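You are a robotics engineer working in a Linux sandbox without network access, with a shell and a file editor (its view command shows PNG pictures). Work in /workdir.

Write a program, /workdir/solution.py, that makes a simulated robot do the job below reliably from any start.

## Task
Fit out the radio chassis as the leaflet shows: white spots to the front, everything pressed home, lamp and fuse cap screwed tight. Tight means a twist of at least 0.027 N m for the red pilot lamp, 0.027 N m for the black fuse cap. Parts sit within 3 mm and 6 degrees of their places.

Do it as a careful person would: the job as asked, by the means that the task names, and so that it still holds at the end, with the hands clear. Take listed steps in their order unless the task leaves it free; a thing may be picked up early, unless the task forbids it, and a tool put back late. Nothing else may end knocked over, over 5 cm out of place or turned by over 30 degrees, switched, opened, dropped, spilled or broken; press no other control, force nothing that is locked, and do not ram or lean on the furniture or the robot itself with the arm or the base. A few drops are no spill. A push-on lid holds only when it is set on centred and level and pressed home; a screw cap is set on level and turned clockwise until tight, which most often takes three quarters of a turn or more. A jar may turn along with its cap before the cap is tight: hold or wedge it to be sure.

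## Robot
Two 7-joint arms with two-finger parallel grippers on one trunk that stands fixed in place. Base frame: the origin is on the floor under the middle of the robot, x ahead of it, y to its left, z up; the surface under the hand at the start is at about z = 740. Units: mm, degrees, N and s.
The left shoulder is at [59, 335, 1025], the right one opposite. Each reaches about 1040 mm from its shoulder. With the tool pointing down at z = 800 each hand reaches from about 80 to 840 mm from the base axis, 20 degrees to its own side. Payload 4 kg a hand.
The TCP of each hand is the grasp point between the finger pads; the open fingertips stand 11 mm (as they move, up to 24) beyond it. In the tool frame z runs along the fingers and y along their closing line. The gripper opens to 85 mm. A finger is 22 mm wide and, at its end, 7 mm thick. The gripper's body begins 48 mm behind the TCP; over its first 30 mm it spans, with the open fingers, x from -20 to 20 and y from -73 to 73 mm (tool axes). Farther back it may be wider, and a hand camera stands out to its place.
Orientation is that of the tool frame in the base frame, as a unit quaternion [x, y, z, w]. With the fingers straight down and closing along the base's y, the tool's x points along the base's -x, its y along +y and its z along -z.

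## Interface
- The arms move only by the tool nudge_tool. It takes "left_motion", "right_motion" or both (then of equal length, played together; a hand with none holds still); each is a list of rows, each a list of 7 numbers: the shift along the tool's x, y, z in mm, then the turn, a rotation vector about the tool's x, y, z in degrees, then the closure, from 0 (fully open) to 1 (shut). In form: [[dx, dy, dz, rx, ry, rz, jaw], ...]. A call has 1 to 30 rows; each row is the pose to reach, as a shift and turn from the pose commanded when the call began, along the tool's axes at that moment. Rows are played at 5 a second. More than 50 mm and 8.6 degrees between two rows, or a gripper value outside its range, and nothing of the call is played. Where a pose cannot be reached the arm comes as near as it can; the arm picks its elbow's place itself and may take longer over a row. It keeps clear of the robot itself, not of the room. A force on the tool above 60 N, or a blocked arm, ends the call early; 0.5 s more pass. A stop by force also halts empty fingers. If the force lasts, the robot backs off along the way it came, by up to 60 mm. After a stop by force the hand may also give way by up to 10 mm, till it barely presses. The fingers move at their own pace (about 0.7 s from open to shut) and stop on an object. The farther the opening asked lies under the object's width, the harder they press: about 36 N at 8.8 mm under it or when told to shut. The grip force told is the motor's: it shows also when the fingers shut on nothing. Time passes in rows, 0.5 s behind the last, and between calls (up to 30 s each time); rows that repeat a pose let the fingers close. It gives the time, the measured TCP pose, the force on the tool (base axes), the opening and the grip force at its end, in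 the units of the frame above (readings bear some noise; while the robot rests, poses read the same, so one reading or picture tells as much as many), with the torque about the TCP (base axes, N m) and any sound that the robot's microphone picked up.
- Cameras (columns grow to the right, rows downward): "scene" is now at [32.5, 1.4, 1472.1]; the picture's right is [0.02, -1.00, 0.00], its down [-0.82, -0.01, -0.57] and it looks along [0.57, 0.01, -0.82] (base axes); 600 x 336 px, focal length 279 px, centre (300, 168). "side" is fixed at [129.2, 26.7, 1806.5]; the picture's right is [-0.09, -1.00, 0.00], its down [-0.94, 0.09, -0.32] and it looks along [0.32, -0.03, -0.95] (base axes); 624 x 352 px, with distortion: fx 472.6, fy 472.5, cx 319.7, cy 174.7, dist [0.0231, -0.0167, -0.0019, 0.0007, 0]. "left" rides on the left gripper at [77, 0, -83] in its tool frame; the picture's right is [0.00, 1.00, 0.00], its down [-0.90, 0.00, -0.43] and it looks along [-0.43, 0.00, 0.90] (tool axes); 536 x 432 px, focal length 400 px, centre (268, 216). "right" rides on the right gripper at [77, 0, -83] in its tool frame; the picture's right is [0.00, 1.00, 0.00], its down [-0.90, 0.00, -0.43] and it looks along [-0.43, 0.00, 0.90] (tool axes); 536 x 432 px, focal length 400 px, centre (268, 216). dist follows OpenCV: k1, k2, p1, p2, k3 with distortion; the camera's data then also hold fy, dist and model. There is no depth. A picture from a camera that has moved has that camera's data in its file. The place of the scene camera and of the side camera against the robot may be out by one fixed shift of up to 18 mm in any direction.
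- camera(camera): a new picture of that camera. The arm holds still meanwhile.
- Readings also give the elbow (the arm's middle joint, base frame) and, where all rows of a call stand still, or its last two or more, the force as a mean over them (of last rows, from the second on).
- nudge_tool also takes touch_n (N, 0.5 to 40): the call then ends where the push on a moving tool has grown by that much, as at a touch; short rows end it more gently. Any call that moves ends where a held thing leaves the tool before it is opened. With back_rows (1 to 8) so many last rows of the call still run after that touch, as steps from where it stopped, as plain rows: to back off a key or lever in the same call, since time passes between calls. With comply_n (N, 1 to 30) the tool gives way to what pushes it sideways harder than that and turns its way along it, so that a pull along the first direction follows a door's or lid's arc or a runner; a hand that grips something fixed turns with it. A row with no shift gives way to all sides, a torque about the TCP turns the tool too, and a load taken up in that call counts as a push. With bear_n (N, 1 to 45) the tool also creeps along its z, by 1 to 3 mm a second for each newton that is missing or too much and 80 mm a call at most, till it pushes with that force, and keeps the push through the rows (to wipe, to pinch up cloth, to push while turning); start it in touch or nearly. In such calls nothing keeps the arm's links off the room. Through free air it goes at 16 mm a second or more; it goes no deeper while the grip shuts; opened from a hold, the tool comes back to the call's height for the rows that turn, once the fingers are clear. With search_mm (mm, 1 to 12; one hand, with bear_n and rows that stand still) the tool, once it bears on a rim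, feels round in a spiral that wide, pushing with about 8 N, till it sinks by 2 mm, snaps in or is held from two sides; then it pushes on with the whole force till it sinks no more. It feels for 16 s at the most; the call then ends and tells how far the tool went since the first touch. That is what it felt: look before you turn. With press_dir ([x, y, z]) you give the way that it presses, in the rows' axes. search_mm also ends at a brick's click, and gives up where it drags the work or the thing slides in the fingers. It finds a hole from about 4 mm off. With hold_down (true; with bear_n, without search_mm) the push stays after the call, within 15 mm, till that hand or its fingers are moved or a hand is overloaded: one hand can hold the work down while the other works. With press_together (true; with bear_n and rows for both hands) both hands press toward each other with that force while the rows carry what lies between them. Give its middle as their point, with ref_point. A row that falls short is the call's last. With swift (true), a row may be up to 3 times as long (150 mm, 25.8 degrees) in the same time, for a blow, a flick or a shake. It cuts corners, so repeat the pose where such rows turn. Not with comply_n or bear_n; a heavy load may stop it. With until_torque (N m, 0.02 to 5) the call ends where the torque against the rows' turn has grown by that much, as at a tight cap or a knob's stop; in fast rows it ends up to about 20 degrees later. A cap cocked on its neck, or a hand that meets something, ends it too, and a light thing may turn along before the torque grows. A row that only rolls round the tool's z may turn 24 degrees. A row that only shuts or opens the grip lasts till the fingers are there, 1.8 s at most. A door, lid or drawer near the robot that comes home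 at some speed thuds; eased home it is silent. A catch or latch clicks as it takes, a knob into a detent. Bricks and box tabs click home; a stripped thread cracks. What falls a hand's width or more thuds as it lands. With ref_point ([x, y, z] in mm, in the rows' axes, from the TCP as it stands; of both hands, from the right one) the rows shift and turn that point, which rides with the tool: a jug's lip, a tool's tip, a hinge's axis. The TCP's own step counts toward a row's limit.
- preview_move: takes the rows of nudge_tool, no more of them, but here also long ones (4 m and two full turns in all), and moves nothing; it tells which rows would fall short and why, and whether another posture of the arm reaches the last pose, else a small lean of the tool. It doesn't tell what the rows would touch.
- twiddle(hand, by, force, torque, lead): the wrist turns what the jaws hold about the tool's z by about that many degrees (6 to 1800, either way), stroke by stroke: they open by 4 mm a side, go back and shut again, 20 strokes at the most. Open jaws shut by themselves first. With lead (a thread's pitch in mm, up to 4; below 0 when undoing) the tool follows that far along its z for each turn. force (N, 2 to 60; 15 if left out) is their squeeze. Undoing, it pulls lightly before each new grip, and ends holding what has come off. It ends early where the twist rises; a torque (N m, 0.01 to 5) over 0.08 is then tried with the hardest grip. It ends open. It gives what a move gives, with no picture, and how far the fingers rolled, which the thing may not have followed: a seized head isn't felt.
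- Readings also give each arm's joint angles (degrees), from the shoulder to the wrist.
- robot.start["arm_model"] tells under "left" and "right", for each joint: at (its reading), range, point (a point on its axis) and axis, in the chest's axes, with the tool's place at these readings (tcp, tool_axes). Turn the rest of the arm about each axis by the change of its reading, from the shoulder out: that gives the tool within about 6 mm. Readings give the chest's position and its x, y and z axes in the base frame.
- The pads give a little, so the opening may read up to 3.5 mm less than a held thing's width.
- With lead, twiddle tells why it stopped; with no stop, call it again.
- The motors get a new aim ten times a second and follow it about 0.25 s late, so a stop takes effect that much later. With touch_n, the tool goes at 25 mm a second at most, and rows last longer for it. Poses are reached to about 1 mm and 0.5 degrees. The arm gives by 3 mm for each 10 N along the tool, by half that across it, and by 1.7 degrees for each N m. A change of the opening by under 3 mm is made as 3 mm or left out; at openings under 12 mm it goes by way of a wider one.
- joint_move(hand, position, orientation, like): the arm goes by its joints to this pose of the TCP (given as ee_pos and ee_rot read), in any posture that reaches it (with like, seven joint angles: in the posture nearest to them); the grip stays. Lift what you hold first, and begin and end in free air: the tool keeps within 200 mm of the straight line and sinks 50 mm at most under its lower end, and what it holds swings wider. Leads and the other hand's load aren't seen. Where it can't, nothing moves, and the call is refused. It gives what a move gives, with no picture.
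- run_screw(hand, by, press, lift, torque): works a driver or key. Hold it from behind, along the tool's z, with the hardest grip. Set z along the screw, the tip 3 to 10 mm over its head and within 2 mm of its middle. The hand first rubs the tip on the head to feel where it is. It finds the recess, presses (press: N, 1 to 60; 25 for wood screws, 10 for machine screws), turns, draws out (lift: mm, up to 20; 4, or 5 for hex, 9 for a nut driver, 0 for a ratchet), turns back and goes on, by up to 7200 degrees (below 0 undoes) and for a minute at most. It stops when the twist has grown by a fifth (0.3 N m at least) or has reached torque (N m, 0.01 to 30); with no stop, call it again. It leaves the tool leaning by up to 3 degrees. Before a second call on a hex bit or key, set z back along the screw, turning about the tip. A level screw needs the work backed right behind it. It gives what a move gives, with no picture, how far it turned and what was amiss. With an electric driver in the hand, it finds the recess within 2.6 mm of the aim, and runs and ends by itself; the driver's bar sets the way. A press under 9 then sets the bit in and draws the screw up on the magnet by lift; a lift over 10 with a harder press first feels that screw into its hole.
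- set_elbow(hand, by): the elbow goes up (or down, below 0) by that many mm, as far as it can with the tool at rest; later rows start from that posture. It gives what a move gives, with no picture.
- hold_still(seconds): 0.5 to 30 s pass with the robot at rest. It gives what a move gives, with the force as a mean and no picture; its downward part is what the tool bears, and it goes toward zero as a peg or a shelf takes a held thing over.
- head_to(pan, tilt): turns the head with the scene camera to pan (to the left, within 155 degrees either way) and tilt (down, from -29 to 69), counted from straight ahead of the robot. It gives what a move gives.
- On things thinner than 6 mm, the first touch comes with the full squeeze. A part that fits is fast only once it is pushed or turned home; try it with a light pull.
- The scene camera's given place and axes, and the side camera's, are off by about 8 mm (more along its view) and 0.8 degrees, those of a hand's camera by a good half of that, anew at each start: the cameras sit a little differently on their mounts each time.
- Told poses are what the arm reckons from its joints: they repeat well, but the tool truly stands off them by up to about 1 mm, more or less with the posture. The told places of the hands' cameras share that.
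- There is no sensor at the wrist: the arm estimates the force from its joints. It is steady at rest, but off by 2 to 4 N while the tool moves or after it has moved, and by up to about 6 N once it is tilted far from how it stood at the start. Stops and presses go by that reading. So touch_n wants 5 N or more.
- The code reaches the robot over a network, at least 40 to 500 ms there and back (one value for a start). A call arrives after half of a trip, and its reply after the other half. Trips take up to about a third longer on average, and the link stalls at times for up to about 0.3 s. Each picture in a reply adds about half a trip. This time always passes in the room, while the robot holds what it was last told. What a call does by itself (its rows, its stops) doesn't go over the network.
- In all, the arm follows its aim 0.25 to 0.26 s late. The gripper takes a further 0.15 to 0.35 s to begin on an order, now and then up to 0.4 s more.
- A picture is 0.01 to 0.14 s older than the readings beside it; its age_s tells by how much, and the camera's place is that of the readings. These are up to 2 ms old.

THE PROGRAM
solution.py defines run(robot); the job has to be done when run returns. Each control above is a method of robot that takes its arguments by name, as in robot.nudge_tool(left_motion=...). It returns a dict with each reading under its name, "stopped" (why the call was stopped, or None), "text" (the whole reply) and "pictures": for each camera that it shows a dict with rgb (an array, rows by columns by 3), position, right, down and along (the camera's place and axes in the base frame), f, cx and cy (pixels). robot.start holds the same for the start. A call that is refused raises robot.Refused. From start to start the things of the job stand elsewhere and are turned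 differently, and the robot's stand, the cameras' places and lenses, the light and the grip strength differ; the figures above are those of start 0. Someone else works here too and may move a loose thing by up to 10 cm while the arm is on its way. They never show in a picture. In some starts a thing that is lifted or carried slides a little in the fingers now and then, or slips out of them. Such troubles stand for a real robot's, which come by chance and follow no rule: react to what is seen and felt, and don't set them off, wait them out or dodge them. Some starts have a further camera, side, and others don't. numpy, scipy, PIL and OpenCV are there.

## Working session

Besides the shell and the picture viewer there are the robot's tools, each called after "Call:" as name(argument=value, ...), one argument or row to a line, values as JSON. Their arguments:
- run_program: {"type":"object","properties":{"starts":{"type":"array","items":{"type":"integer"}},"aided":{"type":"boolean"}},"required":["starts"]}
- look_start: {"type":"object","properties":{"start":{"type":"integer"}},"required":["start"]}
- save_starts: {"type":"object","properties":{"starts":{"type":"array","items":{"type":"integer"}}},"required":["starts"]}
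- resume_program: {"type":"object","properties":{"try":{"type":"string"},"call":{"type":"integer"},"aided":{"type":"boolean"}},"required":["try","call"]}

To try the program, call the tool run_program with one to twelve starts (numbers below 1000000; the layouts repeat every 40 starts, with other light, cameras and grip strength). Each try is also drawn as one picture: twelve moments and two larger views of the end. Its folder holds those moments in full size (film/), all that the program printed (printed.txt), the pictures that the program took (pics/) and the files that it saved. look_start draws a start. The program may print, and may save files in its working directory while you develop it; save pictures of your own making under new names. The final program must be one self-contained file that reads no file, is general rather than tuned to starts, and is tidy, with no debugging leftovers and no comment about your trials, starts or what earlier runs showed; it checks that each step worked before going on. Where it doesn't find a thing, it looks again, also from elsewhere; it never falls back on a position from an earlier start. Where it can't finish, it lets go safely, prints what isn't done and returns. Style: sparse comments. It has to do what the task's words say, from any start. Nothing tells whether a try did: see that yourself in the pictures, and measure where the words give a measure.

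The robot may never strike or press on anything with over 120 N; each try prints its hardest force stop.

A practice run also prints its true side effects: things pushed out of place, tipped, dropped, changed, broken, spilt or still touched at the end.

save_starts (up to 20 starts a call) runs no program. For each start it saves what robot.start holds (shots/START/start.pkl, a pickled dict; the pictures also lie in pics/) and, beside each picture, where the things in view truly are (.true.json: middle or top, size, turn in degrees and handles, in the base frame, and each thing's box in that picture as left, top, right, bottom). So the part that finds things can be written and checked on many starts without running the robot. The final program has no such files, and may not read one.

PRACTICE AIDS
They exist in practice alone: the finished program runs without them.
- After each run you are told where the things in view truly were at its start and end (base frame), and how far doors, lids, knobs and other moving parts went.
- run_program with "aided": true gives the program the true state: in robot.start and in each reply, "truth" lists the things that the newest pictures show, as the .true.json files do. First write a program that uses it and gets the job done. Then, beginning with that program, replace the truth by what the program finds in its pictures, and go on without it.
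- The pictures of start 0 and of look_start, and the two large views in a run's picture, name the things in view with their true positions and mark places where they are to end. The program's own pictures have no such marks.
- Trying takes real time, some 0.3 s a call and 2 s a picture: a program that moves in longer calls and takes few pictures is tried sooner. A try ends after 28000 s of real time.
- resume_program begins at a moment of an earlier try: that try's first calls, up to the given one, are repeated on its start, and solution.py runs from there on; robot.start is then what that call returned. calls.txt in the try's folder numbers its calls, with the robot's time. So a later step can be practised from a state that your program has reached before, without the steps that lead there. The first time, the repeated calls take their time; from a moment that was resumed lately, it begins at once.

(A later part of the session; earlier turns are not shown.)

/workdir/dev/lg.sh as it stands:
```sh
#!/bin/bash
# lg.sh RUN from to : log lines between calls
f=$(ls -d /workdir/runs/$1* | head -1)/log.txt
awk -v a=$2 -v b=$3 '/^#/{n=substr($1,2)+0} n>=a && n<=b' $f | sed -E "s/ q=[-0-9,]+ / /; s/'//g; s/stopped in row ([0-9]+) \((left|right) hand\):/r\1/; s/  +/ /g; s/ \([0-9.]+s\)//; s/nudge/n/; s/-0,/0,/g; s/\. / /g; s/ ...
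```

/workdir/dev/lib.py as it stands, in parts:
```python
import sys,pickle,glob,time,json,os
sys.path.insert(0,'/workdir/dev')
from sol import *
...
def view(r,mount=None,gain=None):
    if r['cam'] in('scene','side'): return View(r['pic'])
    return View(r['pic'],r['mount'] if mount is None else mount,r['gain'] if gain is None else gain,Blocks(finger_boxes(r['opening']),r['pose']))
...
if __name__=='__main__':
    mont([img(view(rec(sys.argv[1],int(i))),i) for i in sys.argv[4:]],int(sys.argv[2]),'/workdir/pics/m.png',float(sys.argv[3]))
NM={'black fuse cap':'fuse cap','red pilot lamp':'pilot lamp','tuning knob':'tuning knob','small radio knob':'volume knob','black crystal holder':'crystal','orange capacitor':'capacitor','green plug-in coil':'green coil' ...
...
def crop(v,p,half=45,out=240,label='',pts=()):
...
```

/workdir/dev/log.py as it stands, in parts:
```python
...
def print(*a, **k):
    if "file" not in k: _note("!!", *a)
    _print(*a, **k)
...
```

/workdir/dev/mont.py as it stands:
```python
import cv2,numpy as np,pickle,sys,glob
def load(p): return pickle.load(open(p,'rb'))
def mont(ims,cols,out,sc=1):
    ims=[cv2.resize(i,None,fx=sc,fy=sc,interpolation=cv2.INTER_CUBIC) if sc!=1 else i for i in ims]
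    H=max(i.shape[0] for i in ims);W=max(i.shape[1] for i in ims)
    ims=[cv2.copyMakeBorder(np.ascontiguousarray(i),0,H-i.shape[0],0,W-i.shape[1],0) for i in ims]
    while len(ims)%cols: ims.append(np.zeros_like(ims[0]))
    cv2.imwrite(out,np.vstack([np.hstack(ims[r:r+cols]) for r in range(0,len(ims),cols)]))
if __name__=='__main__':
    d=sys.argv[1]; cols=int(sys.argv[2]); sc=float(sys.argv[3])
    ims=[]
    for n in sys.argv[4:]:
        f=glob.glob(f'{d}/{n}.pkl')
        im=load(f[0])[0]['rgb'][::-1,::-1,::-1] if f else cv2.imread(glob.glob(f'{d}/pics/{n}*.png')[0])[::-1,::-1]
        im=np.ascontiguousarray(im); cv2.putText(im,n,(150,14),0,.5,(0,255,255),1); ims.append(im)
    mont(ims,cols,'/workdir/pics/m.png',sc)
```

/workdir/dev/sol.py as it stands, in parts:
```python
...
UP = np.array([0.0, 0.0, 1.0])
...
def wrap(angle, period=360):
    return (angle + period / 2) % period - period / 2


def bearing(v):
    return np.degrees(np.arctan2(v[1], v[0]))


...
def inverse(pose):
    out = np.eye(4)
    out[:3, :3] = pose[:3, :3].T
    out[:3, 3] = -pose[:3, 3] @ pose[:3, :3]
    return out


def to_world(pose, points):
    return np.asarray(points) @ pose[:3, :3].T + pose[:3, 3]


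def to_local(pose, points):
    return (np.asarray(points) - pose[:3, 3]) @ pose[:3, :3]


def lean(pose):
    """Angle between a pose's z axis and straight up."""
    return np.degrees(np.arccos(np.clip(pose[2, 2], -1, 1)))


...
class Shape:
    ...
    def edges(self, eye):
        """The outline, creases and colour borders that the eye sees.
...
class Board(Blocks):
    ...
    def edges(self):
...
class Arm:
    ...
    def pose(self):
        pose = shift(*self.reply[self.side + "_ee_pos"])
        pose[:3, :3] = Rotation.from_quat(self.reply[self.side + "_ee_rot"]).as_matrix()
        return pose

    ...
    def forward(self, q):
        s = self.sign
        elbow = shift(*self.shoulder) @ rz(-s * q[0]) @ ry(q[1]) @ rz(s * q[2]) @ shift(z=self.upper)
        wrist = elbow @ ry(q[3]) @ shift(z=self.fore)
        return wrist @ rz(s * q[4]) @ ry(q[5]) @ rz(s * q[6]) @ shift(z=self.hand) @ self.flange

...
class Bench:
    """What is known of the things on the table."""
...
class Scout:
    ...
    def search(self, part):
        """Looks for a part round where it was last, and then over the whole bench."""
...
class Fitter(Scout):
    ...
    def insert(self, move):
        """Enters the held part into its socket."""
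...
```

```bash
cd /workdir && dev/lg.sh 014_start123 70 89; dev/lg.sh 014_start123 138 160; dev/lg.sh 014_start123 306 329
```

```text
#70 t=203 r n1 p=574.9,-369.2,785.7 a=0,0,-56 w=18.7 F=1,1,3 
#71 t=205 r n3 p=575.3,-368.5,820.5 a=0,0,-56 w=18.7 F=0,0,1 
#72 t=207 r n7 p=561.7,-135.0,859.2 a=0,0,-36 w=18.7 F=-1,0,1 
#73 PIC25 right
 load fuse cap foot moved [-3 -0 5.3] turned [ 0.1 3.9 -0 ] err=[-2.2 1.6 -4.9] tilt=4/0 yaw=24/-53.0
 board chassis [0.9 0.2] -0.11 support=0.76 n=66
#74 t=208 r n2 p=566.3,-139.6,864.1 a=2,4,-36 w=18.7 F=-1,1,1 
#75 PIC26 right
 load fuse cap foot moved [ 0.1 0.3 -0 ] turned [-0 -0.2 -0 ] err=[-2.3 1.9 -4.5] tilt=0/4 yaw=24/-53.0
 board chassis [ 0.4 -0 ] -0.04 support=0.65 n=71
#76 t=209 r n1 p=566.2,-139.8,864.2 a=2,4,-36 w=18.7 F=-1,0,1 
#77 t=211 r n1 {touch_n: 9} p=566.5,-139.9,850.7 a=2,4,-36 w=18.7 F=1,0,2 
#78 t=211 r n1 p=566.5,-139.0,850.9 a=2,4,-36 w=18.7 F=1,0,2 
#79 t=215 r n13 {touch_n: 13} p=566.8,-138.9,842.8 a=2,3,-36 w=18.7 F=0,-1,2 r12 TOUCH 
#80 t=216 r n1 p=566.9,-138.8,842.8 a=2,3,-36 w=30.4 F=0,0,2 
#81 t=221 r n20 p=562.2,-130.1,842.3 a=-4,2,64 w=30.4 F=-1,0,2 
#82 t=222 r n1 p=562.2,-129.9,842.6 a=-4,2,64 w=14.4 F=-1,0,2 
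#83 t=223 r n20 {until_torque: 0.12} p=563.2,-130.1,842.5 a=-3,2,54 w=14.4 F=-1,1,2 r3 the torque grew by the amount asked; the commanded pose is now the measured one 
#84 t=225 r n1 p=563.2,-130.1,842.6 a=-3,2,54 w=30.4 F=-1,1,2 
#85 t=229 r n20 p=553.9,-134.9,842.1 a=-2,-4,154 w=30.4 F=0,0,1 
#86 t=231 r n1 p=554.6,-135.0,842.5 a=-2,-4,154 w=14.4 F=2,0,2 
#87 t=232 r n20 {until_torque: 0.12} p=555.3,-132.7,842.4 a=-3,-3,140 w=14.4 F=0,0,1 r4 the torque grew by the amount asked; the commanded pose is now the measured one 
#88 t=234 r n1 p=555.2,-132.7,842.2 a=-3,-3,140 w=30.4 F=0,0,1 
#89 t=235 r n3 p=554.7,-133.2,892.6 a=-3,-3,140 w=30.4 F=0,-1,1 
 plan tuning knob FIT right cost=7 w=37/49 tips=[0 0 3] from [ 486 -353 785][ -0 0 130] to [466 113 824][ 0 -0 174]
#138 t=320 r n3 p=510.6,-429.5,820.2 a=0,0,-149 w=25.6 F=-1,1,0 
#139 t=323 r n14 p=483.0,-3.1,853.8 a=0,1,-96 w=25.6 F=0,0,1 
#140 PIC32 right
 load tone knob foot moved [0.6 0.1 0.2] turned [ 0 -1 -0] err=[-0.4 0.8 -0 ] tilt=1/1 yaw=39/-19.0
 board chassis [0.5 0.6] 0.13 support=0.62 n=90
#141 t=325 r n1 p=484.2,-3.4,853.1 a=-1,1,-96 w=25.6 F=1,0,1 
#142 t=326 r n1 {touch_n: 9} p=484.0,-3.6,839.5 a=-1,1,-96 w=25.6 F=1,0,2 
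#143 t=327 r n1 p=483.9,-2.1,839.5 a=-1,1,-96 w=25.6 F=1,0,3 
#144 t=331 r n15 {touch_n: 13} p=484.6,-1.8,825.1 a=-1,1,-96 w=25.6 F=-1,-1,3 r15 TOUCH 
#145 t=332 r n1 p=484.5,-1.8,825.0 a=-1,1,-96 w=37.6 F=0,-1,1 
#146 t=333 r n3 p=484.2,-2.1,875.0 a=-1,1,-96 w=37.6 F=0,0,1 
#147 t=334 r n1 p=483.0,-5.9,864.3 a=-1,1,-96 w=37.6 F=0,0,2 
#148 t=336 r n1 p=483.0,-6.0,864.4 a=-1,1,-96 w=0.0 F=0,0,2 
#149 t=339 r n11 {touch_n: 8} p=483.5,-6.0,841.5 a=-1,1,-96 w=0.0 F=1,-1,3 r11 TOUCH 
#150 t=341 r n7 p=483.5,-6.1,841.0 a=-1,1,-96 w=0.0 F=-5,-6,27 
#151 t=342 r n4 p=483.2,-6.5,839.9 a=-1,1,-96 w=0.0 F=-10,-9,39 snap 
#152 t=343 r n2 p=483.9,-5.4,870.0 a=-1,1,-96 w=0.0 F=0,0,1 
#153 t=348 r n20 p=382.7,-620.3,1010.0 a=0,0,-156 w=0.0 F=0,0,2 
#154 t=353 l n21 p=435.9,343.0,1011.4 a=0,0,-5 w=85.1 F=1,-1,-0 
#155 t=357 l n15 p=468.0,184.2,907.7 a=0,0,-102 w=85.1 F=0,0,0 
#156 PIC33 left
 recognise capacitor n=1 merit=0.82 at=[477 224 746] lean=0 err=[0.2 0.3 0.2] tilt=0/0 yaw=-12/-81.0
 spot capacitor None
#157 t=361 l n16 p=513.7,236.5,907.6 a=0,0,18 w=85.1 F=0,-1,1 
#158 PIC34 left
 recognise capacitor n=1 merit=0.82 at=[477 224 746] lean=0 err=[ 0.4 -0.3 0.1] tilt=0/0 yaw=-12/-81.0
 spot capacitor None
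#159 t=365 l n16 p=446.1,250.3,907.8 a=0,0,139 w=85.1 F=-1,0,1 
#160 PIC35 left
 recognise capacitor n=1 merit=0.83 at=[477 224 746] lean=0 err=[0.3 0.2 0.1] tilt=0/0 yaw=-12/-81.0
 spot capacitor None
#306 t=636 l n3 p=565.5,237.9,836.2 a=0,0,116 w=28.1 F=0,-1,-0 
#307 t=639 l n6 p=544.0,53.3,869.4 a=1,0,144 w=28.1 F=0,-1,1 
#308 PIC68 left
 spot yellow coil 19.6
 load yellow coil foot moved [-1.3 0.3 0.4] turned [ 0 -0.7 -19.6] err=[ 0.2 -1.2 -1 ] tilt=1/1 yaw=-61/-84.0
 board chassis [ 0.8 -0.7] -0.19 support=0.92 n=171
#309 t=642 l n4 p=542.8,52.2,869.6 a=1,1,125 w=28.1 F=1,0,1 
#310 PIC69 left
 spot yellow coil -15.6
 load yellow coil foot moved [-0 0 0.2] turned [-0.4 -0 15.6] err=[ 0.5 -1.6 -1.1] tilt=0/1 yaw=-97/-104.0
 board chassis [-0.1 0.2] 0.07 support=0.87 n=187
#311 t=643 l n3 p=543.5,51.9,870.5 a=1,1,140 w=28.1 F=0,-1,0 
#312 PIC70 left
 load yellow coil foot moved [0 0 0] turned [0 0 0] err=[ 0.2 -0.8 -0.2] tilt=0/1 yaw=-81/-89.0
 board chassis [-0.1 -0.3] -0.08 support=0.92 n=185
#313 t=645 l n1 p=543.1,51.8,870.0 a=1,1,140 w=28.1 F=-1,-1,0 
#314 t=646 l n1 {touch_n: 9} p=543.3,51.9,855.4 a=1,1,140 w=28.1 F=0,-2,-0 
#315 t=647 l n1 p=542.1,52.7,855.7 a=1,1,140 w=28.1 F=1,-2,-0 
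#316 t=649 l n16 {touch_n: 13} p=542.5,52.7,851.0 a=1,1,140 w=28.1 F=-1,-1,2 r10 TOUCH 
#317 t=667 l n2 {bear_n: 15, search_mm: 3} p=546.7,51.7,848.6 a=1,4,145 w=28.1 F=1,-2,6 [[4.1, -1.1, -2.3]]
#318 t=671 l n19 {touch_n: 40} p=547.3,50.9,843.8 a=1,4,145 w=28.1 F=-8,3,41 
#319 t=672 l n1 p=547.1,51.1,843.8 a=1,4,145 w=28.1 F=1,0,4 
#320 t=674 l n1 p=547.0,51.0,843.9 a=1,4,145 w=40.3 F=1,0,1 
#321 t=675 l n3 p=548.7,53.3,891.6 a=1,4,145 w=40.3 F=0,-1,2 
#322 t=676 l n1 p=539.0,57.1,892.2 a=1,4,145 w=40.3 F=-1,-2,1 
#323 t=677 l n1 p=539.1,57.2,892.0 a=1,4,145 w=0.0 F=-1,-2,1 
#324 t=680 l n11 {touch_n: 8} p=539.5,57.6,876.0 a=1,4,145 w=0.0 F=-1,-2,1 r9 TOUCH 
#325 t=682 l n7 p=540.3,57.1,875.8 a=0,3,145 w=0.0 F=-6,1,23 
#326 t=683 l n4 p=541.0,57.0,875.7 a=1,3,145 w=0.0 F=-9,3,36 
#327 t=685 l n3 p=541.1,57.3,875.6 a=1,3,145 w=0.0 F=-11,6,46 
#328 t=686 l n3 p=541.1,57.4,875.5 a=0,3,145 w=0.0 F=-15,6,56 
#329 t=687 l n2 p=539.2,55.3,898.8 a=1,4,145 w=0.0 F=0,-1,2 
!! yellow coil: it did not snap home
```

```bash
cd /workdir && dev/lg.sh 014_start122 673 690;  dev/lg.sh 014_start122 803 810; dev/lg.sh 014_start122 855 869; dev/lg.sh 014_start122 962 979;  dev/lg.sh 014_start122 986 993
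```

```text
#673 t=1702 l n11 p=478.1,-39.0,867.1 a=0,0,-88 w=28.1 F=-1,0,1 
#674 PIC137 left
 spot yellow coil -0.9
 load yellow coil foot moved [-1 0.3 0.2] turned [-0.2 -0.5 0.9] err=[-0 -0.6 -0.8] tilt=0/1 yaw=1/2.0
 board chassis [ 0.1 -0.2] 0.09 support=0.85 n=93
#675 t=1703 l n1 p=479.0,-39.1,866.8 a=-1,0,-87 w=28.1 F=0,0,0 
#676 t=1704 l n1 {touch_n: 9} p=479.2,-39.2,852.7 a=-1,0,-87 w=28.1 F=1,0,0 
#677 t=1705 l n1 p=479.2,-38.2,853.7 a=-1,0,-87 w=28.1 F=0,1,-0 
#678 t=1708 l n16 {touch_n: 13} p=479.2,-37.7,843.9 a=0,0,-87 w=28.1 F=1,1,2 r12 TOUCH 
#679 t=1712 l n18 {touch_n: 40} p=479.3,-39.6,839.3 a=0,0,-87 w=28.1 F=-7,8,35 
#680 t=1713 l n1 p=479.2,-39.7,839.3 a=0,0,-87 w=28.1 F=0,3,2 
#681 t=1715 l n1 p=479.2,-40.7,839.5 a=-1,0,-87 w=40.4 F=0,1,-0 
#682 t=1716 l n3 p=478.3,-40.5,889.9 a=-1,0,-87 w=40.4 F=0,0,0 
#683 t=1717 l n1 p=478.1,-37.8,894.2 a=-1,0,-87 w=40.4 F=0,-1,1 
#684 t=1718 l n1 p=478.0,-37.9,894.3 a=-1,0,-87 w=0.0 F=0,-1,1 
#685 t=1721 l n11 {touch_n: 8} p=478.2,-37.9,873.5 a=-1,0,-87 w=0.0 F=0,3,3 r10 TOUCH 
#686 t=1723 l n7 p=479.3,-37.7,873.6 a=0,-1,-87 w=0.0 F=-4,7,24 
#687 t=1725 l n4 p=480.2,-37.6,873.2 a=0,-1,-87 w=0.0 F=-7,10,36 
#688 t=1726 l n3 p=480.7,-37.2,872.8 a=0,-1,-87 w=0.0 F=-7,11,44 
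#689 t=1727 l n3 p=480.9,-37.2,872.7 a=0,-1,-87 w=0.0 F=-11,14,54 
#690 t=1728 l n2 p=479.8,-36.5,898.8 a=-1,0,-87 w=0.0 F=2,-1,2 
!! yellow coil: it did not snap home
#803 t=1958 l n1 p=631.9,400.3,764.2 a=50,15,106 w=38.8 F=0,2,3 
#804 t=1959 l n3 p=631.5,400.9,800.3 a=50,15,106 w=38.8 F=0,3,0 
#805 t=1963 l n18 p=528.1,360.3,856.1 a=-29,24,50 w=38.8 F=0,0,0 
#806 PIC151 left
 spot clear valve None
 load clear valve foot moved [-2.2 0 1.7] turned [ 0.1 -2.2 -0.1] T?
 board rack [-1 0.1] 0.07 support=0.90 n=179
#807 t=1964 l n1 p=528.2,361.9,856.1 a=-27,23,50 w=38.8 F=0,0,0 
#808 t=1967 l n12 {touch_n: 8} p=528.5,361.4,840.0 a=-27,23,50 w=38.8 F=0,0,0 r9 TOUCH 
#809 t=1984 l n2 {bear_n: 9, search_mm: 4} p=533.5,359.8,838.9 a=-28,22,52 w=38.4 F=-2,4,7 [[4.7, -1.5, -0.8]]
#810 t=1985 l n1 p=532.7,355.9,859.7 a=-28,22,52 w=38.4 F=0,0,1 
!! clear valve: it did not go all the way down
#855 t=2084 l n15 p=582.4,32.6,897.1 a=0,0,-88 w=39.6 F=-1,2,-1 
#856 PIC163 left
 spot clear valve 1.2
 load clear valve foot moved [5.5 0.2 4.1] turned [-0.2 10.2 -1.2] T?
 board chassis [-0.1 0.4] 0.11 support=0.87 n=143
#857 t=2086 l n3 p=581.8,22.3,900.7 a=10,0,-90 w=39.6 F=0,0,-1 
#858 PIC164 left
 spot clear valve 5.0
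 load clear valve foot moved [-0.5 -0.4 0.5] turned [-0.8 -0.6 -4.9] T?
 board chassis [0.2 0 ] 0.06 support=0.85 n=138
#859 t=2087 l n1 p=580.6,23.8,901.2 a=9,-1,-94 w=39.6 F=-1,-1,1 
#860 t=2088 l n1 {touch_n: 9} p=581.0,23.3,887.1 a=9,-1,-94 w=39.6 F=-1,0,-0 
#861 t=2091 l n16 {touch_n: 13} p=581.2,23.2,879.3 a=9,-1,-94 w=39.6 F=-1,0,1 r13 TOUCH 
#862 t=2096 l n18 {touch_n: 40} p=582.7,16.7,877.3 a=9,-2,-95 w=39.6 F=-6,-3,33 
#863 t=2097 l n1 p=582.6,17.2,877.4 a=8,-2,-95 w=39.6 F=-1,0,2 
#864 t=2098 l n1 p=582.7,17.2,877.4 a=9,-2,-95 w=51.6 F=-1,0,2 
#865 t=2099 l n3 p=582.0,17.8,927.0 a=8,-2,-95 w=51.6 F=0,1,1 
#866 t=2100 l n1 p=581.7,41.1,942.9 a=8,-2,-95 w=51.6 F=-2,0,0 
#867 t=2102 l n1 p=581.8,41.3,943.0 a=9,-2,-95 w=0.0 F=-2,0,0 
#868 t=2105 l n11 {touch_n: 8} p=581.6,41.1,911.3 a=9,-2,-95 w=0.0 F=-2,0,0 
#869 t=2106 l n2 p=581.5,41.4,948.3 a=8,-2,-95 w=0.0 F=0,1,-1 
!! clear valve: it did not snap home
#962 t=2332 l n11 p=458.9,30.0,891.5 a=0,0,-119 w=32.8 F=-1,1,-1 
#963 PIC193 left
 spot gold valve 0.4
 load gold valve foot moved [ 0.8 -0 -0.1] turned [ 0.3 0.9 -0.4] err=[-0.4 -0.1 0 ] tilt=1/1 yaw=2/0.0
 board chassis [-0.1 -0 ] 0.07 support=0.71 n=113
#964 t=2333 l n1 p=459.7,29.4,890.9 a=1,0,-119 w=32.8 F=-1,0,-1 
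#965 t=2334 l n1 {touch_n: 9} p=459.4,29.4,876.7 a=1,0,-119 w=32.8 F=-1,-1,1 
#966 t=2335 l n1 p=459.3,29.5,877.0 a=1,0,-119 w=32.8 F=-1,-2,1 
#967 t=2338 l n16 {touch_n: 13} p=459.7,29.0,871.4 a=1,0,-119 w=32.8 F=1,0,1 r11 TOUCH 
#968 t=2347 l n2 {bear_n: 15, search_mm: 3} p=461.1,25.4,866.3 a=2,1,-117 w=32.8 F=-1,0,0 r2 it sank and bears again, or is held from two sides; the commanded pose is now the measured one [[0.8, -3.8,
#969 t=2351 l n17 {touch_n: 40} p=461.8,24.6,864.0 a=2,1,-117 w=32.5 F=0,0,2 r17 TOUCH 
#970 t=2353 l n1 p=459.7,25.6,863.6 a=2,1,-117 w=44.8 F=-2,0,1 
#971 t=2354 l n3 p=462.0,24.8,914.3 a=2,1,-117 w=44.8 F=2,1,0 
#972 t=2355 l n1 p=459.7,31.7,924.9 a=2,1,-117 w=44.8 F=-2,1,1 
#973 t=2357 l n1 p=459.9,31.9,924.9 a=2,1,-117 w=0.0 F=-1,1,1 
#974 t=2360 l n11 {touch_n: 8} p=460.3,31.5,906.8 a=2,0,-117 w=0.0 F=0,1,3 r9 TOUCH 
#975 t=2362 l n7 p=461.7,29.6,906.1 a=2,0,-117 w=0.0 F=-1,2,23 
#976 t=2363 l n4 p=462.0,29.1,905.6 a=1,0,-117 w=0.0 F=-3,4,37 
#977 t=2365 l n3 p=461.8,29.0,905.5 a=1,-1,-117 w=0.0 F=-6,6,47 
#978 t=2366 l n3 p=461.6,28.9,905.4 a=1,-1,-117 w=0.0 F=-8,9,58 
#979 t=2367 l n2 p=461.1,32.3,929.5 a=2,1,-117 w=0.0 F=0,1,1 
!! gold valve: it did not snap home
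#986 PIC196 left
 recognise gold valve n=3 merit=0.47 at=[460 28 789] lean=1 err=[-0.4 -0.7 1.5] tilt=1/2 yaw=3/2.0
 recognise clear valve n=3 merit=0.30 at=[548 59 814] lean=90 T?
 plan gold valve FIT left cost=14 w=33/45 tips=[-0 0 56] from [461 27 868][ 1 0 -117] to [460 30 860][ 0 0 -118]
#987 t=2385 l n21 p=461.3,26.4,983.7 a=1,1,-36 w=45.2 F=-1,2,-0 
#988 t=2388 l n12 p=460.7,27.1,917.5 a=1,1,-117 w=45.2 F=0,0,0 
#989 t=2391 l n2 {touch_n: 9} p=459.6,27.2,867.5 a=1,1,-117 w=45.2 F=1,1,1 
#990 t=2392 l n1 p=459.7,27.5,868.3 a=1,1,-117 w=32.8 F=1,2,1 
#991 t=2396 l n18 {touch_n: 40} p=460.7,27.6,861.1 a=1,0,-116 w=32.8 F=-5,9,36 snap 
#992 t=2397 l n1 p=460.9,27.9,860.8 a=1,1,-116 w=32.8 F=3,0,1 
#993 t=2399 l n1 p=459.5,28.7,860.8 a=1,1,-116 w=44.8 F=0,0,2 
```

```bash
cd /workdir && cat > /tmp/tt.py <<'E'
import re,os,sys,numpy as np
for s in (120,122,123):
    d=f'runs/014_start{s}'; t=0; out=[]
    for l in open(d+'/log.txt'):
        m=re.match(r'#(\d+) t=(\d+)',l)
        if m: t=int(m[2])
        m=re.match(r'#(\d+) PIC(\d+)',l)
        if m: out.append((int(m[1]),int(m[2]),t,os.path.getmtime(f'{d}/p{int(m[2]):03d}.pkl')))
    o=np.array(out); o[:,3]-=o[0,3]
    print(s,[tuple(int(x) for x in r[1:]) for r in o[::10]])
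E
python3 /tmp/tt.py; cat > dev/t_load0.py <<'E'
from lib import *
P={p.name:p for p in Bench().parts}
for d in sorted(sum([glob.glob(f'/workdir/runs/{a}*') for a in sys.argv[1:]],[])):
    for f in sorted(glob.glob(d+'/p[0-9]*.pkl')):
        r=pickle.load(open(f,'rb'))
        if not r.get('load') or not r['truth']: continue
        p=P[r['load']]; pose=r['pose']@inverse(r['grasp']); c=to_world(pose,UP*p.shape.height/2)
        tt=[x for x in r['truth'] if x['name'] in NM and P[NM[x['name']]].shape is p.shape]
        if not tt: continue
        x=min(tt,key=lambda x:np.linalg.norm(c-x['centre']))
        print(d[-3:],f[-7:-4],f"{p.name[:12]:12}",((x['centre']-c)@r['pose'][:3,:3]).round(1),f"tilt {lean(pose):.0f}/{x['tilt']} dyaw {wrap(x.get('yaw',0)-bearing(pose[:3,0])):.0f}")
print(x)
E
python3 dev/t_load0.py 014 | paste - - | cut -c1-150
```

```text
120 [(0, 8, 0), (10, 42, 42), (20, 86, 99), (30, 380, 540), (40, 474, 692), (50, 589, 885), (60, 678, 1047), (70, 750, 1156), (80, 902, 1429), (90, 968, 1539), (100, 1108, 1845), (110, 1198, 2073), (120, 1228, 2111), (130, 1262, 2155), (140, 1320, 2219), (150, 1357, 2262), (160, 1392, 2301), (170, 1443, 2357), (180, 1536, 2586), (190, 1571, 2630), (200, 1607, 2670), (210, 1665, 2734), (220, 1694, 2767), (230, 1730, 2806)]
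122 [(0, 8, 0), (10, 44, 41), (20, 90, 97), (30, 342, 470), (40, 451, 771), (50, 572, 960), (60, 737, 1285), (70, 879, 1570), (80, 1032, 1886), (90, 1127, 2011), (100, 1296, 2358), (110, 1425, 2612), (120, 1523, 2761), (130, 1613, 2890), (140, 1740, 3083), (150, 1952, 3471), (160, 2064, 3667), (170, 2128, 3795), (180, 2209, 3919), (190, 2312, 4127), (200, 2425, 4389), (210, 2528, 4629), (220, 2559, 4666), (230, 2668, 4846), (240, 2702, 4894), (250, 2747, 4954), (260, 2778, 4995), (270, 2816, 5042)]
123 [(0, 8, 0), (10, 43, 40), (20, 88, 100), (30, 283, 378), (40, 410, 590), (50, 486, 705), (60, 565, 840), (70, 643, 992), (80, 807, 1377), (90, 944, 1639), (100, 1100, 2104), (110, 1270, 2625), (120, 1418, 3074), (130, 1586, 3594), (140, 1676, 3844), (150, 1777, 4203), (160, 1821, 4268)]
120 023 pilot lamp   [-0.2 -0.5  0.2] tilt 0/0 dyaw -87	120 025 fuse cap     [-0.4  0.9 -0.7] tilt 0/0 dyaw -89
120 027 tuning knob  [0.6 0.3 0. ] tilt 0/1 dyaw -84	120 029 volume knob  [ 0.6  1.5 -0.5] tilt 0/0 dyaw -88
120 031 tone knob    [-0.2  0.3 -0.4] tilt 0/0 dyaw -75	120 034 capacitor    [ 0.6 -1.   0.3] tilt 0/1 dyaw 1
120 044 crystal      [-0.5  0.5  0.1] tilt 0/0 dyaw -0	120 050 blue coil    [-0.4 -0.2  0.9] tilt 90/90 dyaw -2
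120 053 blue coil    [0.2 0.5 0.3] tilt 0/0 dyaw -60	120 056 blue coil    [-0.1  0.5 -0.8] tilt 0/1 dyaw 0
120 064 yellow coil  [ 0.8  0.2 -0.3] tilt 90/90 dyaw -2	120 067 yellow coil  [-0.4  0.   0.1] tilt 0/0 dyaw -131
120 070 yellow coil  [-0.4 -0.2 -0.6] tilt 0/0 dyaw -1	120 073 green coil   [-1.1  0.3 -0.6] tilt 0/0 dyaw -0
120 075 can over the [ 1.5 -0.8  0.1] tilt 0/1 dyaw -84	120 077 can over the [ 2.2 -0.4 -0. ] tilt 0/1 dyaw -81
120 079 can over the [ 1.7  0.4 -0.1] tilt 0/1 dyaw -86	120 097 gold valve   [-0.7  0.7  1.8] tilt 0/2 dyaw 41
120 103 gold valve   [0.6 0.2 0.4] tilt 0/1 dyaw 0	120 106 red valve    [-0.4 -0.2  0. ] tilt 0/1 dyaw 1
122 023 pilot lamp   [-0.6  0.4 -0.3] tilt 0/0 dyaw -87	122 025 fuse cap     [ 0.1 -1.1  0.1] tilt 0/0 dyaw -84
122 027 tuning knob  [-0.1 -0.7 -0.2] tilt 0/0 dyaw 109	122 029 volume knob  [ 0.1 -0.8  0.4] tilt 0/0 dyaw -79
122 030 volume knob  [ 4.4 -0.2 -4.6] tilt 0/8 dyaw -78	122 043 volume knob  [0.4 0.4 0.1] tilt 90/90 dyaw -0
122 045 volume knob  [-0.2  0.2  0.5] tilt 0/0 dyaw 30	122 047 tone knob    [ 0.4 -0.2  0.1] tilt 0/0 dyaw -82
122 051 capacitor    [-0.7  0.2  1.5] tilt 90/90 dyaw 2	122 053 capacitor    [ 0.   0.1 -0.6] tilt 0/0 dyaw -80
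122 055 capacitor    [-1.8  0.6  1.3] tilt 0/0 dyaw -80	122 056 capacitor    [ 0.6 -0.8 -0.7] tilt 0/0 dyaw -81
122 057 capacitor    [ 0.4 -0.8 -0.3] tilt 0/1 dyaw -80	122 058 capacitor    [ 0.5  0.1 -0. ] tilt 0/0 dyaw -81
122 063 capacitor    [-1.   0.3  0.3] tilt 0/0 dyaw -80	122 064 capacitor    [-0.  -0.  -0.4] tilt 0/0 dyaw -80
122 065 capacitor    [ 0.6  0.2 -1.1] tilt 0/0 dyaw -80	122 066 capacitor    [ 0.   0.3 -0.6] tilt 0/0 dyaw -80
122 071 capacitor    [-0.2 -0.2 -0.1] tilt 0/0 dyaw -80	122 072 capacitor    [ 0.1 -0.4 -0.6] tilt 0/0 dyaw -80
122 073 capacitor    [-0.5 -0.4 -1.9] tilt 0/0 dyaw -80	122 074 capacitor    [ 0.  -0.3 -0.8] tilt 0/0 dyaw -80
122 076 crystal      [ 0.1 -0.1  0.1] tilt 0/0 dyaw 0	122 086 crystal      [-0.5 -0.6  0.4] tilt 0/0 dyaw 0
122 091 capacitor    [-0.4 -0.3 -0. ] tilt 0/1 dyaw -80	122 092 capacitor    [ 0.6 -0.5 -1.2] tilt 0/0 dyaw -80
122 093 capacitor    [ 0.5 -0.7 -0.7] tilt 0/0 dyaw -79	122 094 capacitor    [ 0.1 -0.1 -0.7] tilt 0/0 dyaw -79
122 099 capacitor    [-0.1  0.9  1.3] tilt 0/1 dyaw -79	122 100 capacitor    [-0.6 -0.1 -0.8] tilt 0/1 dyaw -79
122 101 capacitor    [-0.2 -0.5 -0.5] tilt 0/0 dyaw -79	122 102 capacitor    [-0.3 -0.4 -0.6] tilt 0/1 dyaw -79
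122 112 capacitor    [-0.5  0.7  2.3] tilt 0/0 dyaw 0	122 113 capacitor    [ 8.8 -1.1 -9.8] tilt 0/4 dyaw 0
122 119 capacitor    [-0.1  1.   1.1] tilt 0/2 dyaw -5	122 128 capacitor    [ 0.1 -0.1 -0.4] tilt 0/1 dyaw -0
122 134 blue coil    [-0.7  0.1 -0.4] tilt 0/0 dyaw 2	122 137 yellow coil  [-1.3  0.1 -0.7] tilt 0/1 dyaw 0
122 143 green coil   [-0.1 -0.3 -0.3] tilt 0/1 dyaw -1	122 145 can over the [0.2 0.6 0.5] tilt 0/1 dyaw -74
122 147 can over the [ 0.8 -0.5  0.1] tilt 0/0 dyaw -79	122 149 can over the [1.9 0.9 0.3] tilt 1/1 dyaw -75
122 187 gold valve   [-0.4 -0.5  1.7] tilt 0/1 dyaw 74	122 193 gold valve   [-0.1 -0.1 -0.1] tilt 0/1 dyaw -2
122 198 red valve    [ 1.  -0.2  0.6] tilt 89/88 dyaw 31	122 201 red valve    [ 0.1 -0.1  0.4] tilt 0/1 dyaw 73
122 207 red valve    [-0.1  0.6 -0.4] tilt 0/1 dyaw 4	123 023 pilot lamp   [ 1.1  0.2 -0.8] tilt 0/0 dyaw -68
123 025 fuse cap     [-1.2  0.   0.4] tilt 0/0 dyaw -77	123 026 fuse cap     [ 2.8  0.5 -4.8] tilt 0/4 dyaw -77
123 028 tuning knob  [-0.6 -1.   1.5] tilt 0/0 dyaw -68	123 030 volume knob  [ 0.  -0.8  0.1] tilt 0/0 dyaw -65
123 032 tone knob    [ 1.5 -0.4  0.2] tilt 0/1 dyaw -58	123 039 capacitor    [ 0.2  0.7 -0.9] tilt 0/1 dyaw 0
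123 041 crystal      [ 1.6 -0.3 -2.3] tilt 90/88 dyaw 1	123 049 crystal      [1.5 0.7 2.5] tilt 0/0 dyaw -0
123 050 crystal      [ 3.3 -0.7 -0.7] tilt 0/11 dyaw 1	123 056 crystal      [ 0.2 -0.5  0.6] tilt 1/1 dyaw -0
123 059 blue coil    [-0.5  0.7  1. ] tilt 0/1 dyaw 7	123 061 blue coil    [-1.2  0.4  0.5] tilt 0/0 dyaw -0
123 064 yellow coil  [-0.6  0.1  2. ] tilt 0/1 dyaw 6	123 065 yellow coil  [ 4.1  1.5 -3.4] tilt 0/4 dyaw -4
123 066 yellow coil  [12.1  0.  -9.2] tilt 0/8 dyaw -13	123 068 yellow coil  [-0.   1.1 -0.6] tilt 0/1 dyaw -3
123 069 yellow coil  [ 1.6  0.5 -0.8] tilt 0/1 dyaw -23	123 070 yellow coil  [ 0.7  0.4 -0.2] tilt 0/1 dyaw -8
123 076 green coil   [ 0.4  0.6 -0.1] tilt 0/0 dyaw 2	123 077 green coil   [ 0.2 -0.3  0.2] tilt 0/1 dyaw 3
123 078 green coil   [ 0.5  1.5 -0.2] tilt 0/1 dyaw 1	123 080 can over the [ 0.  -0.1 -0.5] tilt 0/1 dyaw -64
123 082 can over the [0.5 1.2 1.4] tilt 0/1 dyaw -71	123 084 can over the [0.3 0.3 0.1] tilt 0/0 dyaw -67
123 128 gold valve   [ 0.6 -0.6  0. ] tilt 0/1 dyaw 1	123 131 gold valve   [1.5 0.3 0.9] tilt 0/0 dyaw 6
123 132 gold valve   [ 3.8  0.1 -6.4] tilt 0/6 dyaw 4	123 139 red valve    [0.1 1.  0.2] tilt 0/1 dyaw 4
{'name': 'red radio valve', 'centre': [597.0, 142.0, 860.0], 'size': [33.0, 33.0, 95.0], 'yaw': -78.0, 'tilt': 1, 'foot_top_z': [812.0, 908.0]}	
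```

```bash
cd /workdir && dev/lg.sh 014_start122 697 709; dev/lg.sh 014_start123 336 345; dev/lg.sh 014_start122 613 649 | grep -v "^#.* n[0-9]* p=.*F=[-0-9]*,[-0-9]*,-\?[0-4] $"; grep -h "touch_n': 40" runs/014*/log.txt | sed -E "s/ q=[-0-9,]+ / /" | cut -d' ' -f1,3,7- | cut -c1-90 | paste - -
```

```text
#697 PIC140 left
 recognise yellow coil n=3 merit=0.63 at=[480 -36 781] lean=0 err=[-0.2 -0.4 -3.9] tilt=0/2 yaw=2/2.0
 plan yellow coil FIT right cost=2 w=28/40 tips=[-0 0 32] from [480 -36 837][ -0 0 -88] to [479 -36 837][ -0 0 -88]
#698 t=1746 l n18 p=379.5,619.6,1008.8 a=0,0,-165 w=85.2 F=-1,1,-0 
#699 t=1751 r n19 p=479.3,-36.4,886.7 a=0,0,-88 w=39.2 F=2,0,-1 
#700 t=1754 r n2 {touch_n: 9} p=479.5,-36.9,836.2 a=0,0,-88 w=39.2 F=3,-1,0 
#701 t=1755 r n1 p=479.6,-37.2,836.4 a=0,0,-88 w=28.1 F=4,-1,1 
#702 t=1758 r n13 {touch_n: 40} p=479.7,-36.9,832.0 a=0,0,-88 w=28.1 F=-2,-7,26 snap 
#703 t=1759 r n1 p=479.7,-36.9,832.0 a=0,0,-88 w=28.1 F=4,0,3 
#704 t=1760 r n1 p=479.2,-37.6,831.5 a=0,0,-88 w=40.4 F=4,-2,0 
#705 t=1762 r n3 p=478.9,-36.9,882.3 a=0,0,-88 w=40.4 F=2,0,-2 
#706 t=1767 r n19 p=380.4,-619.1,1010.7 a=0,0,152 w=40.4 F=2,-1,0 
#707 t=1773 l n21 p=415.2,428.8,1009.5 a=0,0,24 w=85.2 F=-2,0,2 
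#708 t=1777 l n17 p=439.1,299.9,904.6 a=0,0,-91 w=85.2 F=2,0,2 
#709 PIC141 left
 recognise green coil n=1 merit=0.67 at=[437 341 746] lean=0 err=[-0.6 -0.3 -0.1] tilt=0/0 yaw=-1/-79.0
 spot green coil -81.6
 plan green coil FIT left cost=22 w=28/40 tips=[-0 0 32] from [437 341 802][ 0 -0 -172] to [407 -38 837][ -0 0 -88]
#336 PIC73 left
 recognise yellow coil n=3 merit=0.63 at=[545 51 789] lean=1 err=[ 0.6 -1.3 1.9] tilt=1/3 yaw=-76/-81.0
 plan yellow coil FIT left cost=3 w=28/40 tips=[-0 0 32] from [546 51 845][ 0 1 -166] to [544 52 837][ 0 0 -171]
#337 t=702 l n11 p=546.2,49.2,893.8 a=0,1,-166 w=40.3 F=0,-1,0 
#338 t=705 l n2 {touch_n: 9} p=546.0,50.4,844.0 a=0,1,-166 w=40.3 F=0,-1,1 
#339 t=706 l n1 p=545.9,50.8,844.5 a=0,1,-166 w=28.1 F=-1,1,2 
#340 t=710 l n18 {touch_n: 40} p=545.3,51.1,838.4 a=1,0,-166 w=27.5 F=-10,9,35 snap 
#341 t=711 l n1 p=545.3,51.0,838.4 a=1,0,-166 w=27.5 F=-1,2,4 
#342 t=713 l n1 p=545.1,50.3,837.4 a=1,0,-166 w=40.3 F=1,-1,1 
#343 t=714 l n3 p=545.7,50.1,887.9 a=1,0,-166 w=40.3 F=0,0,-1 
#344 t=717 l n11 p=459.8,301.2,906.3 a=0,0,-88 w=85.1 F=0,-2,-2 
#345 PIC74 left
 recognise green coil n=1 merit=0.70 at=[459 342 746] lean=0 err=[-0.3 -0.5 -0.3] tilt=0/0 yaw=2/-81.0
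 spot green coil -87.5
 plan green coil FIT left cost=17 w=28/40 tips=[-0 -0 32] from [459 343 801][ -0 0 -146] to [533 123 837][ 0 0 -141]
#613 PIC128 left
 spot capacitor -1.3
 load capacitor foot moved [-0.4 0.4 0.1] turned [-0 -0.3 1.3] err=[-0.5 0.4 -0.5] tilt=1/1 yaw=0/1.0
 board chassis [-0.4 0.2] 0.02 support=0.76 n=125
#615 t=1581 l n1 {touch_n: 9} p=615.8,-38.3,855.4 a=0,0,-87 w=30.0 F=0,1,0 
#617 t=1586 l n16 {touch_n: 13} p=617.2,-39.2,846.5 a=0,0,-88 w=30.0 F=1,1,1 r15 TOUCH 
#618 t=1590 l n16 {touch_n: 40} p=617.5,-39.6,844.9 a=0,0,-87 w=30.0 F=-7,5,29 
#624 t=1598 l n11 {touch_n: 8} p=616.3,-38.2,882.2 a=0,0,-87 w=0.0 F=1,2,1 r11 TOUCH 
#625 t=1600 l n7 p=617.3,-38.3,882.1 a=0,-1,-87 w=0.0 F=-2,4,17 
#626 t=1602 l n4 p=618.7,-38.0,881.8 a=0,-1,-87 w=0.0 F=-3,6,28 
#627 t=1603 l n3 p=619.1,-37.9,881.7 a=0,-1,-87 w=0.0 F=-4,7,35 
#628 t=1605 l n3 p=619.3,-37.9,881.8 a=0,-1,-87 w=0.0 F=-7,9,42 
!! capacitor: it did not snap home
#632 PIC129 left
#634 PIC130 left
#636 PIC131 left
 recognise capacitor n=3 merit=0.40 at=[617 -38 781] lean=0 err=[-0.5 0.1 -3.4] tilt=0/1 yaw=1/2.0
 plan capacitor FIT right cost=2 w=30/42 tips=[-0 0 38] from [618 -38 843][ 0 0 -89] to [617 -38 843][ -0 0 -88]
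#639 t=1631 r n2 {touch_n: 9} p=616.6,-39.7,841.5 a=0,0,-89 w=42.4 F=1,0,0 
#641 t=1636 r n13 {touch_n: 40} p=617.5,-39.3,838.0 a=0,0,-89 w=30.0 F=-2,-3,20 snap 
#646 t=1647 r joint0 p=379.9,-620.2,1010.8 a=0,0,-149 w=42.4 F=2,0,-1 
#649 PIC132 left
 recognise blue coil n=1 merit=0.71 at=[426 400 746] lean=0 err=[-0.5 -0.3 -0 ] tilt=0/0 yaw=-7/-79.0
 spot blue coil -76.5
 plan blue coil FIT left cost=25 w=28/40 tips=[-0 -0 38] from [426 399 808][ 0 -0 -158] to [551 -34 843][ -0 0 -73]
#162 l p=517.4,-134.2,842.9 a=0,-2,177 w=30.1 F=-4,5,25 snap  	#199 l p=458.2,-168.5,832.5 a=6,1,-91 w=19.8 F=-9,8,28   
#223 r p=456.4,-163.7,823.7 a=-0,-0,-91 w=19.8 F=-4,-4,30   	#276 l p=525.3,-68.4,842.3 a=-0,0,-166 w=27.5 F=-8,6,26 snap  
#339 l p=526.3,3.7,836.5 a=0,1,180 w=28.2 F=-8,6,28 snap  	#357 l p=528.7,75.5,835.9 a=0,-0,179 w=28.2 F=-10,7,33 snap  
#437 l p=590.7,-102.7,865.9 a=-1,-1,-180 w=39.7 F=-8,5,23 snap  	#490 l p=596.4,-39.2,872.7 a=-1,-2,-147 w=37.1 F=-5,6,37   
#540 l p=594.7,18.9,853.3 a=1,0,-136 w=31.7 F=-10,6,25 snap  	#558 l p=595.9,80.0,860.4 a=0,-0,-167 w=31.7 F=-8,3,27 snap  
#731 r p=595.3,-39.7,870.7 a=-3,-14,164 w=36.8 F=-9,-5,37   	#418 r p=649.5,-96.0,821.0 a=0,-0,92 w=24.0 F=-7,-4,24 snap  
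#550 l p=617.8,-47.9,855.1 a=-3,-0,-88 w=30.0 F=-5,7,27   	#618 l p=617.5,-39.6,844.9 a=-0,-0,-87 w=30.0 F=-7,5,29   
#641 r p=617.5,-39.3,838.0 a=-0,0,-89 w=30.0 F=-2,-3,20 snap  	#661 l p=551.9,-34.7,842.0 a=-1,0,-75 w=27.6 F=-8,7,26 snap  
#679 l p=479.3,-39.6,839.3 a=-0,-0,-87 w=28.1 F=-7,8,35   	#702 r p=479.7,-36.9,832.0 a=-0,0,-88 w=28.1 F=-2,-7,26 snap  
#722 l p=407.7,-39.9,839.4 a=-0,0,-87 w=28.1 F=-6,6,34   	#862 l p=582.7,16.7,877.3 a=9,-2,-95 w=39.6 F=-6,-3,33   
#929 l p=521.0,31.9,856.8 a=-3,-1,-74 w=36.4 F=-5,-0,26 snap  	#969 l p=461.8,24.6,864.0 a=2,1,-117 w=32.5 F=0,0,2  stopped in row 17 (left hand): TOUCH 
#991 l p=460.7,27.6,861.1 a=1,0,-116 w=32.8 F=-5,9,36 snap  	#1045 l p=401.9,24.3,855.1 a=-0,0,-63 w=32.5 F=-6,4,36   
#178 l p=558.7,-85.3,843.3 a=-1,-0,-157 w=29.5 F=-3,5,24 snap  	#247 l p=504.4,-124.3,820.5 a=-0,0,9 w=23.9 F=-6,6,27 snap  
#278 l p=554.5,-19.7,842.8 a=0,0,-170 w=28.1 F=-6,6,27 snap  	#318 l p=547.3,50.9,843.8 a=1,4,145 w=28.1 F=-8,3,41   
#340 l p=545.3,51.1,838.4 a=1,0,-166 w=27.5 F=-10,9,35 snap  	#374 l p=532.6,121.9,836.8 a=0,0,-143 w=27.5 F=-8,6,27 snap  
#509 l p=622.9,-42.6,865.4 a=2,-6,-172 w=39.6 F=0,3,25 snap  	#705 l p=601.7,71.9,864.7 a=4,-6,-145 w=32.4 F=-6,5,34   
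#738 l p=598.8,139.8,854.4 a=1,0,-145 w=32.4 F=-8,3,30 snap  	#780 l p=597.0,4.5,874.9 a=8,-12,-145 w=36.4 F=-2,-0,19   
```

```bash
cd /workdir && cat > dev/t_comp.py <<'E'
from lib import *
import re
class R: start=pickle.load(open('/workdir/shots/0/start.pkl','rb'))
A={s[0]:Arm(R,s) for s in('left','right')}
def jac(arm,q):
    T=arm.forward(q); J=[]
    for d in np.eye(7):
        U=arm.forward(q+d*.01); J.append(np.r_[(U-T)[:3,3],Rotation.from_matrix(U[:3,:3]@T[:3,:3].T).as_rotvec()]/np.radians(.01))
    return np.array(J).T
if __name__=='__main__':
  D=[]
  g=lambda k,l:np.array(re.search(' '+k+r'=([-0-9.,]+)',l)[1].split(','),float)
  for f in glob.glob('/workdir/runs/014*/log.txt'):
    L=[l for l in open(f) if ' t=' in l and l[0]=='#']
    for i,l in enumerate(L):
        if "touch_n': 8" in l and 'w=0.0' in l and 'TOUCH' in l:
            for k,d in enumerate((14,22,28,34)):
                m=L[i+1+k]
                if g('F',m)[2]<12: break
                D.append((l.split()[2],g('q',m),g('p',l)-[0,0,d]-g('p',m),g('F',m)-g('F',l)))
  Js=[jac(A[s],q)[:3] for s,q,_,_ in D]
  def res(x): return np.concatenate([np.linalg.solve(J*np.exp(x[[0,0,0,1,2,2,2]])@J.T*1e-6+np.diag(np.exp(x[[3,3,4]])),-e)-F for J,(s,q,e,F) in zip(Js,D)])
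  s=least_squares(res,[0,0,0,-3,-3],loss='soft_l1'); print(np.exp(s.x),np.sqrt(np.mean(s.fun**2)))
  for d,r in list(zip(D,s.fun.reshape(-1,3)))[::3]: print(d[0],d[1],d[2],d[3],r)
E
python3 dev/t_comp.py
```

```text
[1.13 0.73 0.   0.38 0.3 ] 3.0464744260227072
r [ 43.  46.  -5.  76.   5.  57. -20.] [  0.2  -0.3 -12.6] [-5. -3. 20.] [-0.05 -1.76 -0.59]
r [ 22.  40. -23.  94.  19.  50.  52.] [ -0.5   0.1 -12.5] [-4. -5. 23.] [-0.68  0.59 -0.11]
l [ 46.  58. -14.  51.  14.  78.  33.] [ -0.9  -0.6 -27.5] [-8. 13. 39.] [-0.32 -1.06 -0.17]
r [  40.   50.   -2.   59.   -0.   70. -132.] [  0.   -0.2 -12.3] [-2. -2. 17.] [-2.33 -1.74 -0.36]
r [ 21.  40. -13.  81.   9.  60. -67.] [ -2.   -1.  -12.8] [-2.  1. 19.] [ 0.21 -2.33  0.59]
l [ 30.  52. -13.  49.  10.  77. 108.] [ -3.    2.6 -22. ] [ 0.  0. 24.] [-0.49  0.17  1.89]
r [  8.  49. -50.  74.  52.  69. 101.] [ -0.1  -2.1 -14.1] [-5. -2. 19.] [1.44 1.15 0.08]
r [  8.  49. -50.  75.  52.  68. 100.] [  0.1  -2.8 -33.9] [-11.  -7.  49.] [ 0.41  1.79 -2.11]
r [  3.  58.   6.  82. -48.  86. -30.] [  0.    0.4 -12.3] [-4. -4. 25.] [-0.32  0.19 -0.77]
l [ 27.  58. -17.  44.  13.  77.  49.] [ -5.1  -1.4 -21.6] [ 1.  5. 25.] [-1.28 -0.46  0.17]
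l [ 28.  59. -18.  43.  16.  79.  47.] [ -1.    0.1 -13.9] [-3.  2. 16.] [-0.65  1.08  1.05]
l [ 28.  59. -18.  43.  16.  79.  46.] [ -3.   -0.3 -33.6] [-8.  7. 41.] [-0.12  0.78  0.15]
l [44. 42.  4. 78. -3. 60. 48.] [ -2.5  -0.7 -27.3] [-7.  8. 41.] [-0.29  1.16  1.23]
l [52. 37. 10. 89. -7. 55. 46.] [ -1.8   0.3 -21.6] [-5.  8. 37.] [-0.44 -1.21 -0.21]
r [  4.  47. -63.  98.  46.  66.  86.] [  0.3  -0.4 -12.1] [-2. -3. 26.] [-1.9  -1.3  -1.43]
r [  6.  56. -59.  72.  49.  75. 105.] [ -0.6  -1.3 -13.1] [-4. -1. 18.] [ 1.22 -0.99  1.51]
l [ 18.  39. -34.  86.  24.  64.  61.] [ -1.7   2.4 -20.8] [-3.  3. 34.] [-0.51 -0.18  1.29]
l [ 29.  30. -19.  97.  11.  55.  11.] [-0.6  0.8 -8.9] [-1.  0. 16.] [-0.95  1.73  0.3 ]
r [ 30.  56. -41.  67.  36.  68. 104.] [ -0.1   0.  -26.8] [ -9. -11.  41.] [ 0.55 -0.62 -1.27]
r [  51.   44.   24.   84.  -19.   57. -118.] [  0.    0.1 -13.5] [-6. -5. 24.] [-0.26  0.77 -0.94]
l [  47.   47.   36.   74.  -28.   71. -154.] [ -1.5   0.6 -21.7] [-8.  5. 35.] [ 1.32 -2.24 -0.69]
r [  53.   56.   26.   49.  -22.   77. -114.] [ -1.5  -0.7 -13. ] [-2. -3. 15.] [0.34 1.09 0.94]
r [ 37.  45.  10.  70.  -8.  65. -47.] [ -0.6  -1.  -13. ] [-1. -4. 16.] [-3.08  2.22  2.62]
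l [ 18.  46. -19.  68.  21.  66. 106.] [ -2.1  -0.3 -13.7] [ 0.  1. 16.] [-2.1   1.38  2.43]
```

```bash
cd /workdir && cat >> dev/lib.py <<'E'
def scene(r):
    b=Bench(); b.table=cv2.convexHull(np.float32([[[200,-900]],[[1000,-900]],[[1000,900]],[[200,900]]]))
    for t in (*b.boards,b.leaflet,*b.parts):
        t.pose=r['state'].get(getattr(t,'name','leaflet'))
    for p in b.parts: p.sure=p.pose is not None; p.fitted=p.name in r['fitted']
    return b,{p.name:p for p in b.parts}
_P={p.name:p for p in Bench().parts}
def truth_of(r,p,pose):
    c=to_world(pose,UP*p.shape.height/2)
    tt=[x for x in r['truth'] or [] if x['name'] in NM and _P[NM[x['name']]].colour==p.colour and _P[NM[x['name']]].shape.height==p.shape.height]
    return min(tt,key=lambda x:np.linalg.norm(c-x['centre'])) if tt else None
def recs(*runs):
    for d in sorted(sum([glob.glob(f'/workdir/runs/{a}*') for a in runs],[])):
        for f in sorted(glob.glob(d+'/p[0-9]*.pkl')):
            r=pickle.load(open(f,'rb')); r['id']=d.split('/')[-1].replace('_start','.')+'.'+f[-7:-4]; r['dir']=d; r['i']=int(f[-7:-4]); yield r
def dec(r):
    if r['pic']['rgb'].ndim<3: r['pic']['rgb']=cv2.imdecode(r['pic']['rgb'],1)
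    return view(r)
def edge_pts(shape,pose,v):
    return to_world(pose,shape.edges(to_local(pose,v.eye))[0])
def first_loads(*runs):
    last=None
    for r in recs(*runs):
        if r.get('load') and r['load']!=last: yield r
        last=r.get('load')
E
cat > /tmp/v.py <<'E'
import sys; sys.path.insert(0,'/workdir/dev')
from lib import *
ims=[]
for r in first_loads('014'):
    v=dec(r); b,P=scene(r); p=P[r['load']]; pose=r['pose']@inverse(r['grasp'])
    if r['id'][4:] in('120.025','122.029','120.044','122.112','123.049','123.064','123.131','122.163','120.077','120.027','123.068','122.151','120.023','122.047','123.025','123.056'):
        ims.append(crop(v,to_world(pose,UP*p.shape.middle*.9),max(28,p.shape.height*.45),380,r['id'],[(edge_pts(p.shape,pose,v),(0,255,0))]))
mont(ims,4,'/workdir/pics/m.png',1)
E
python3 /tmp/v.py
```

```text
(no output)
```

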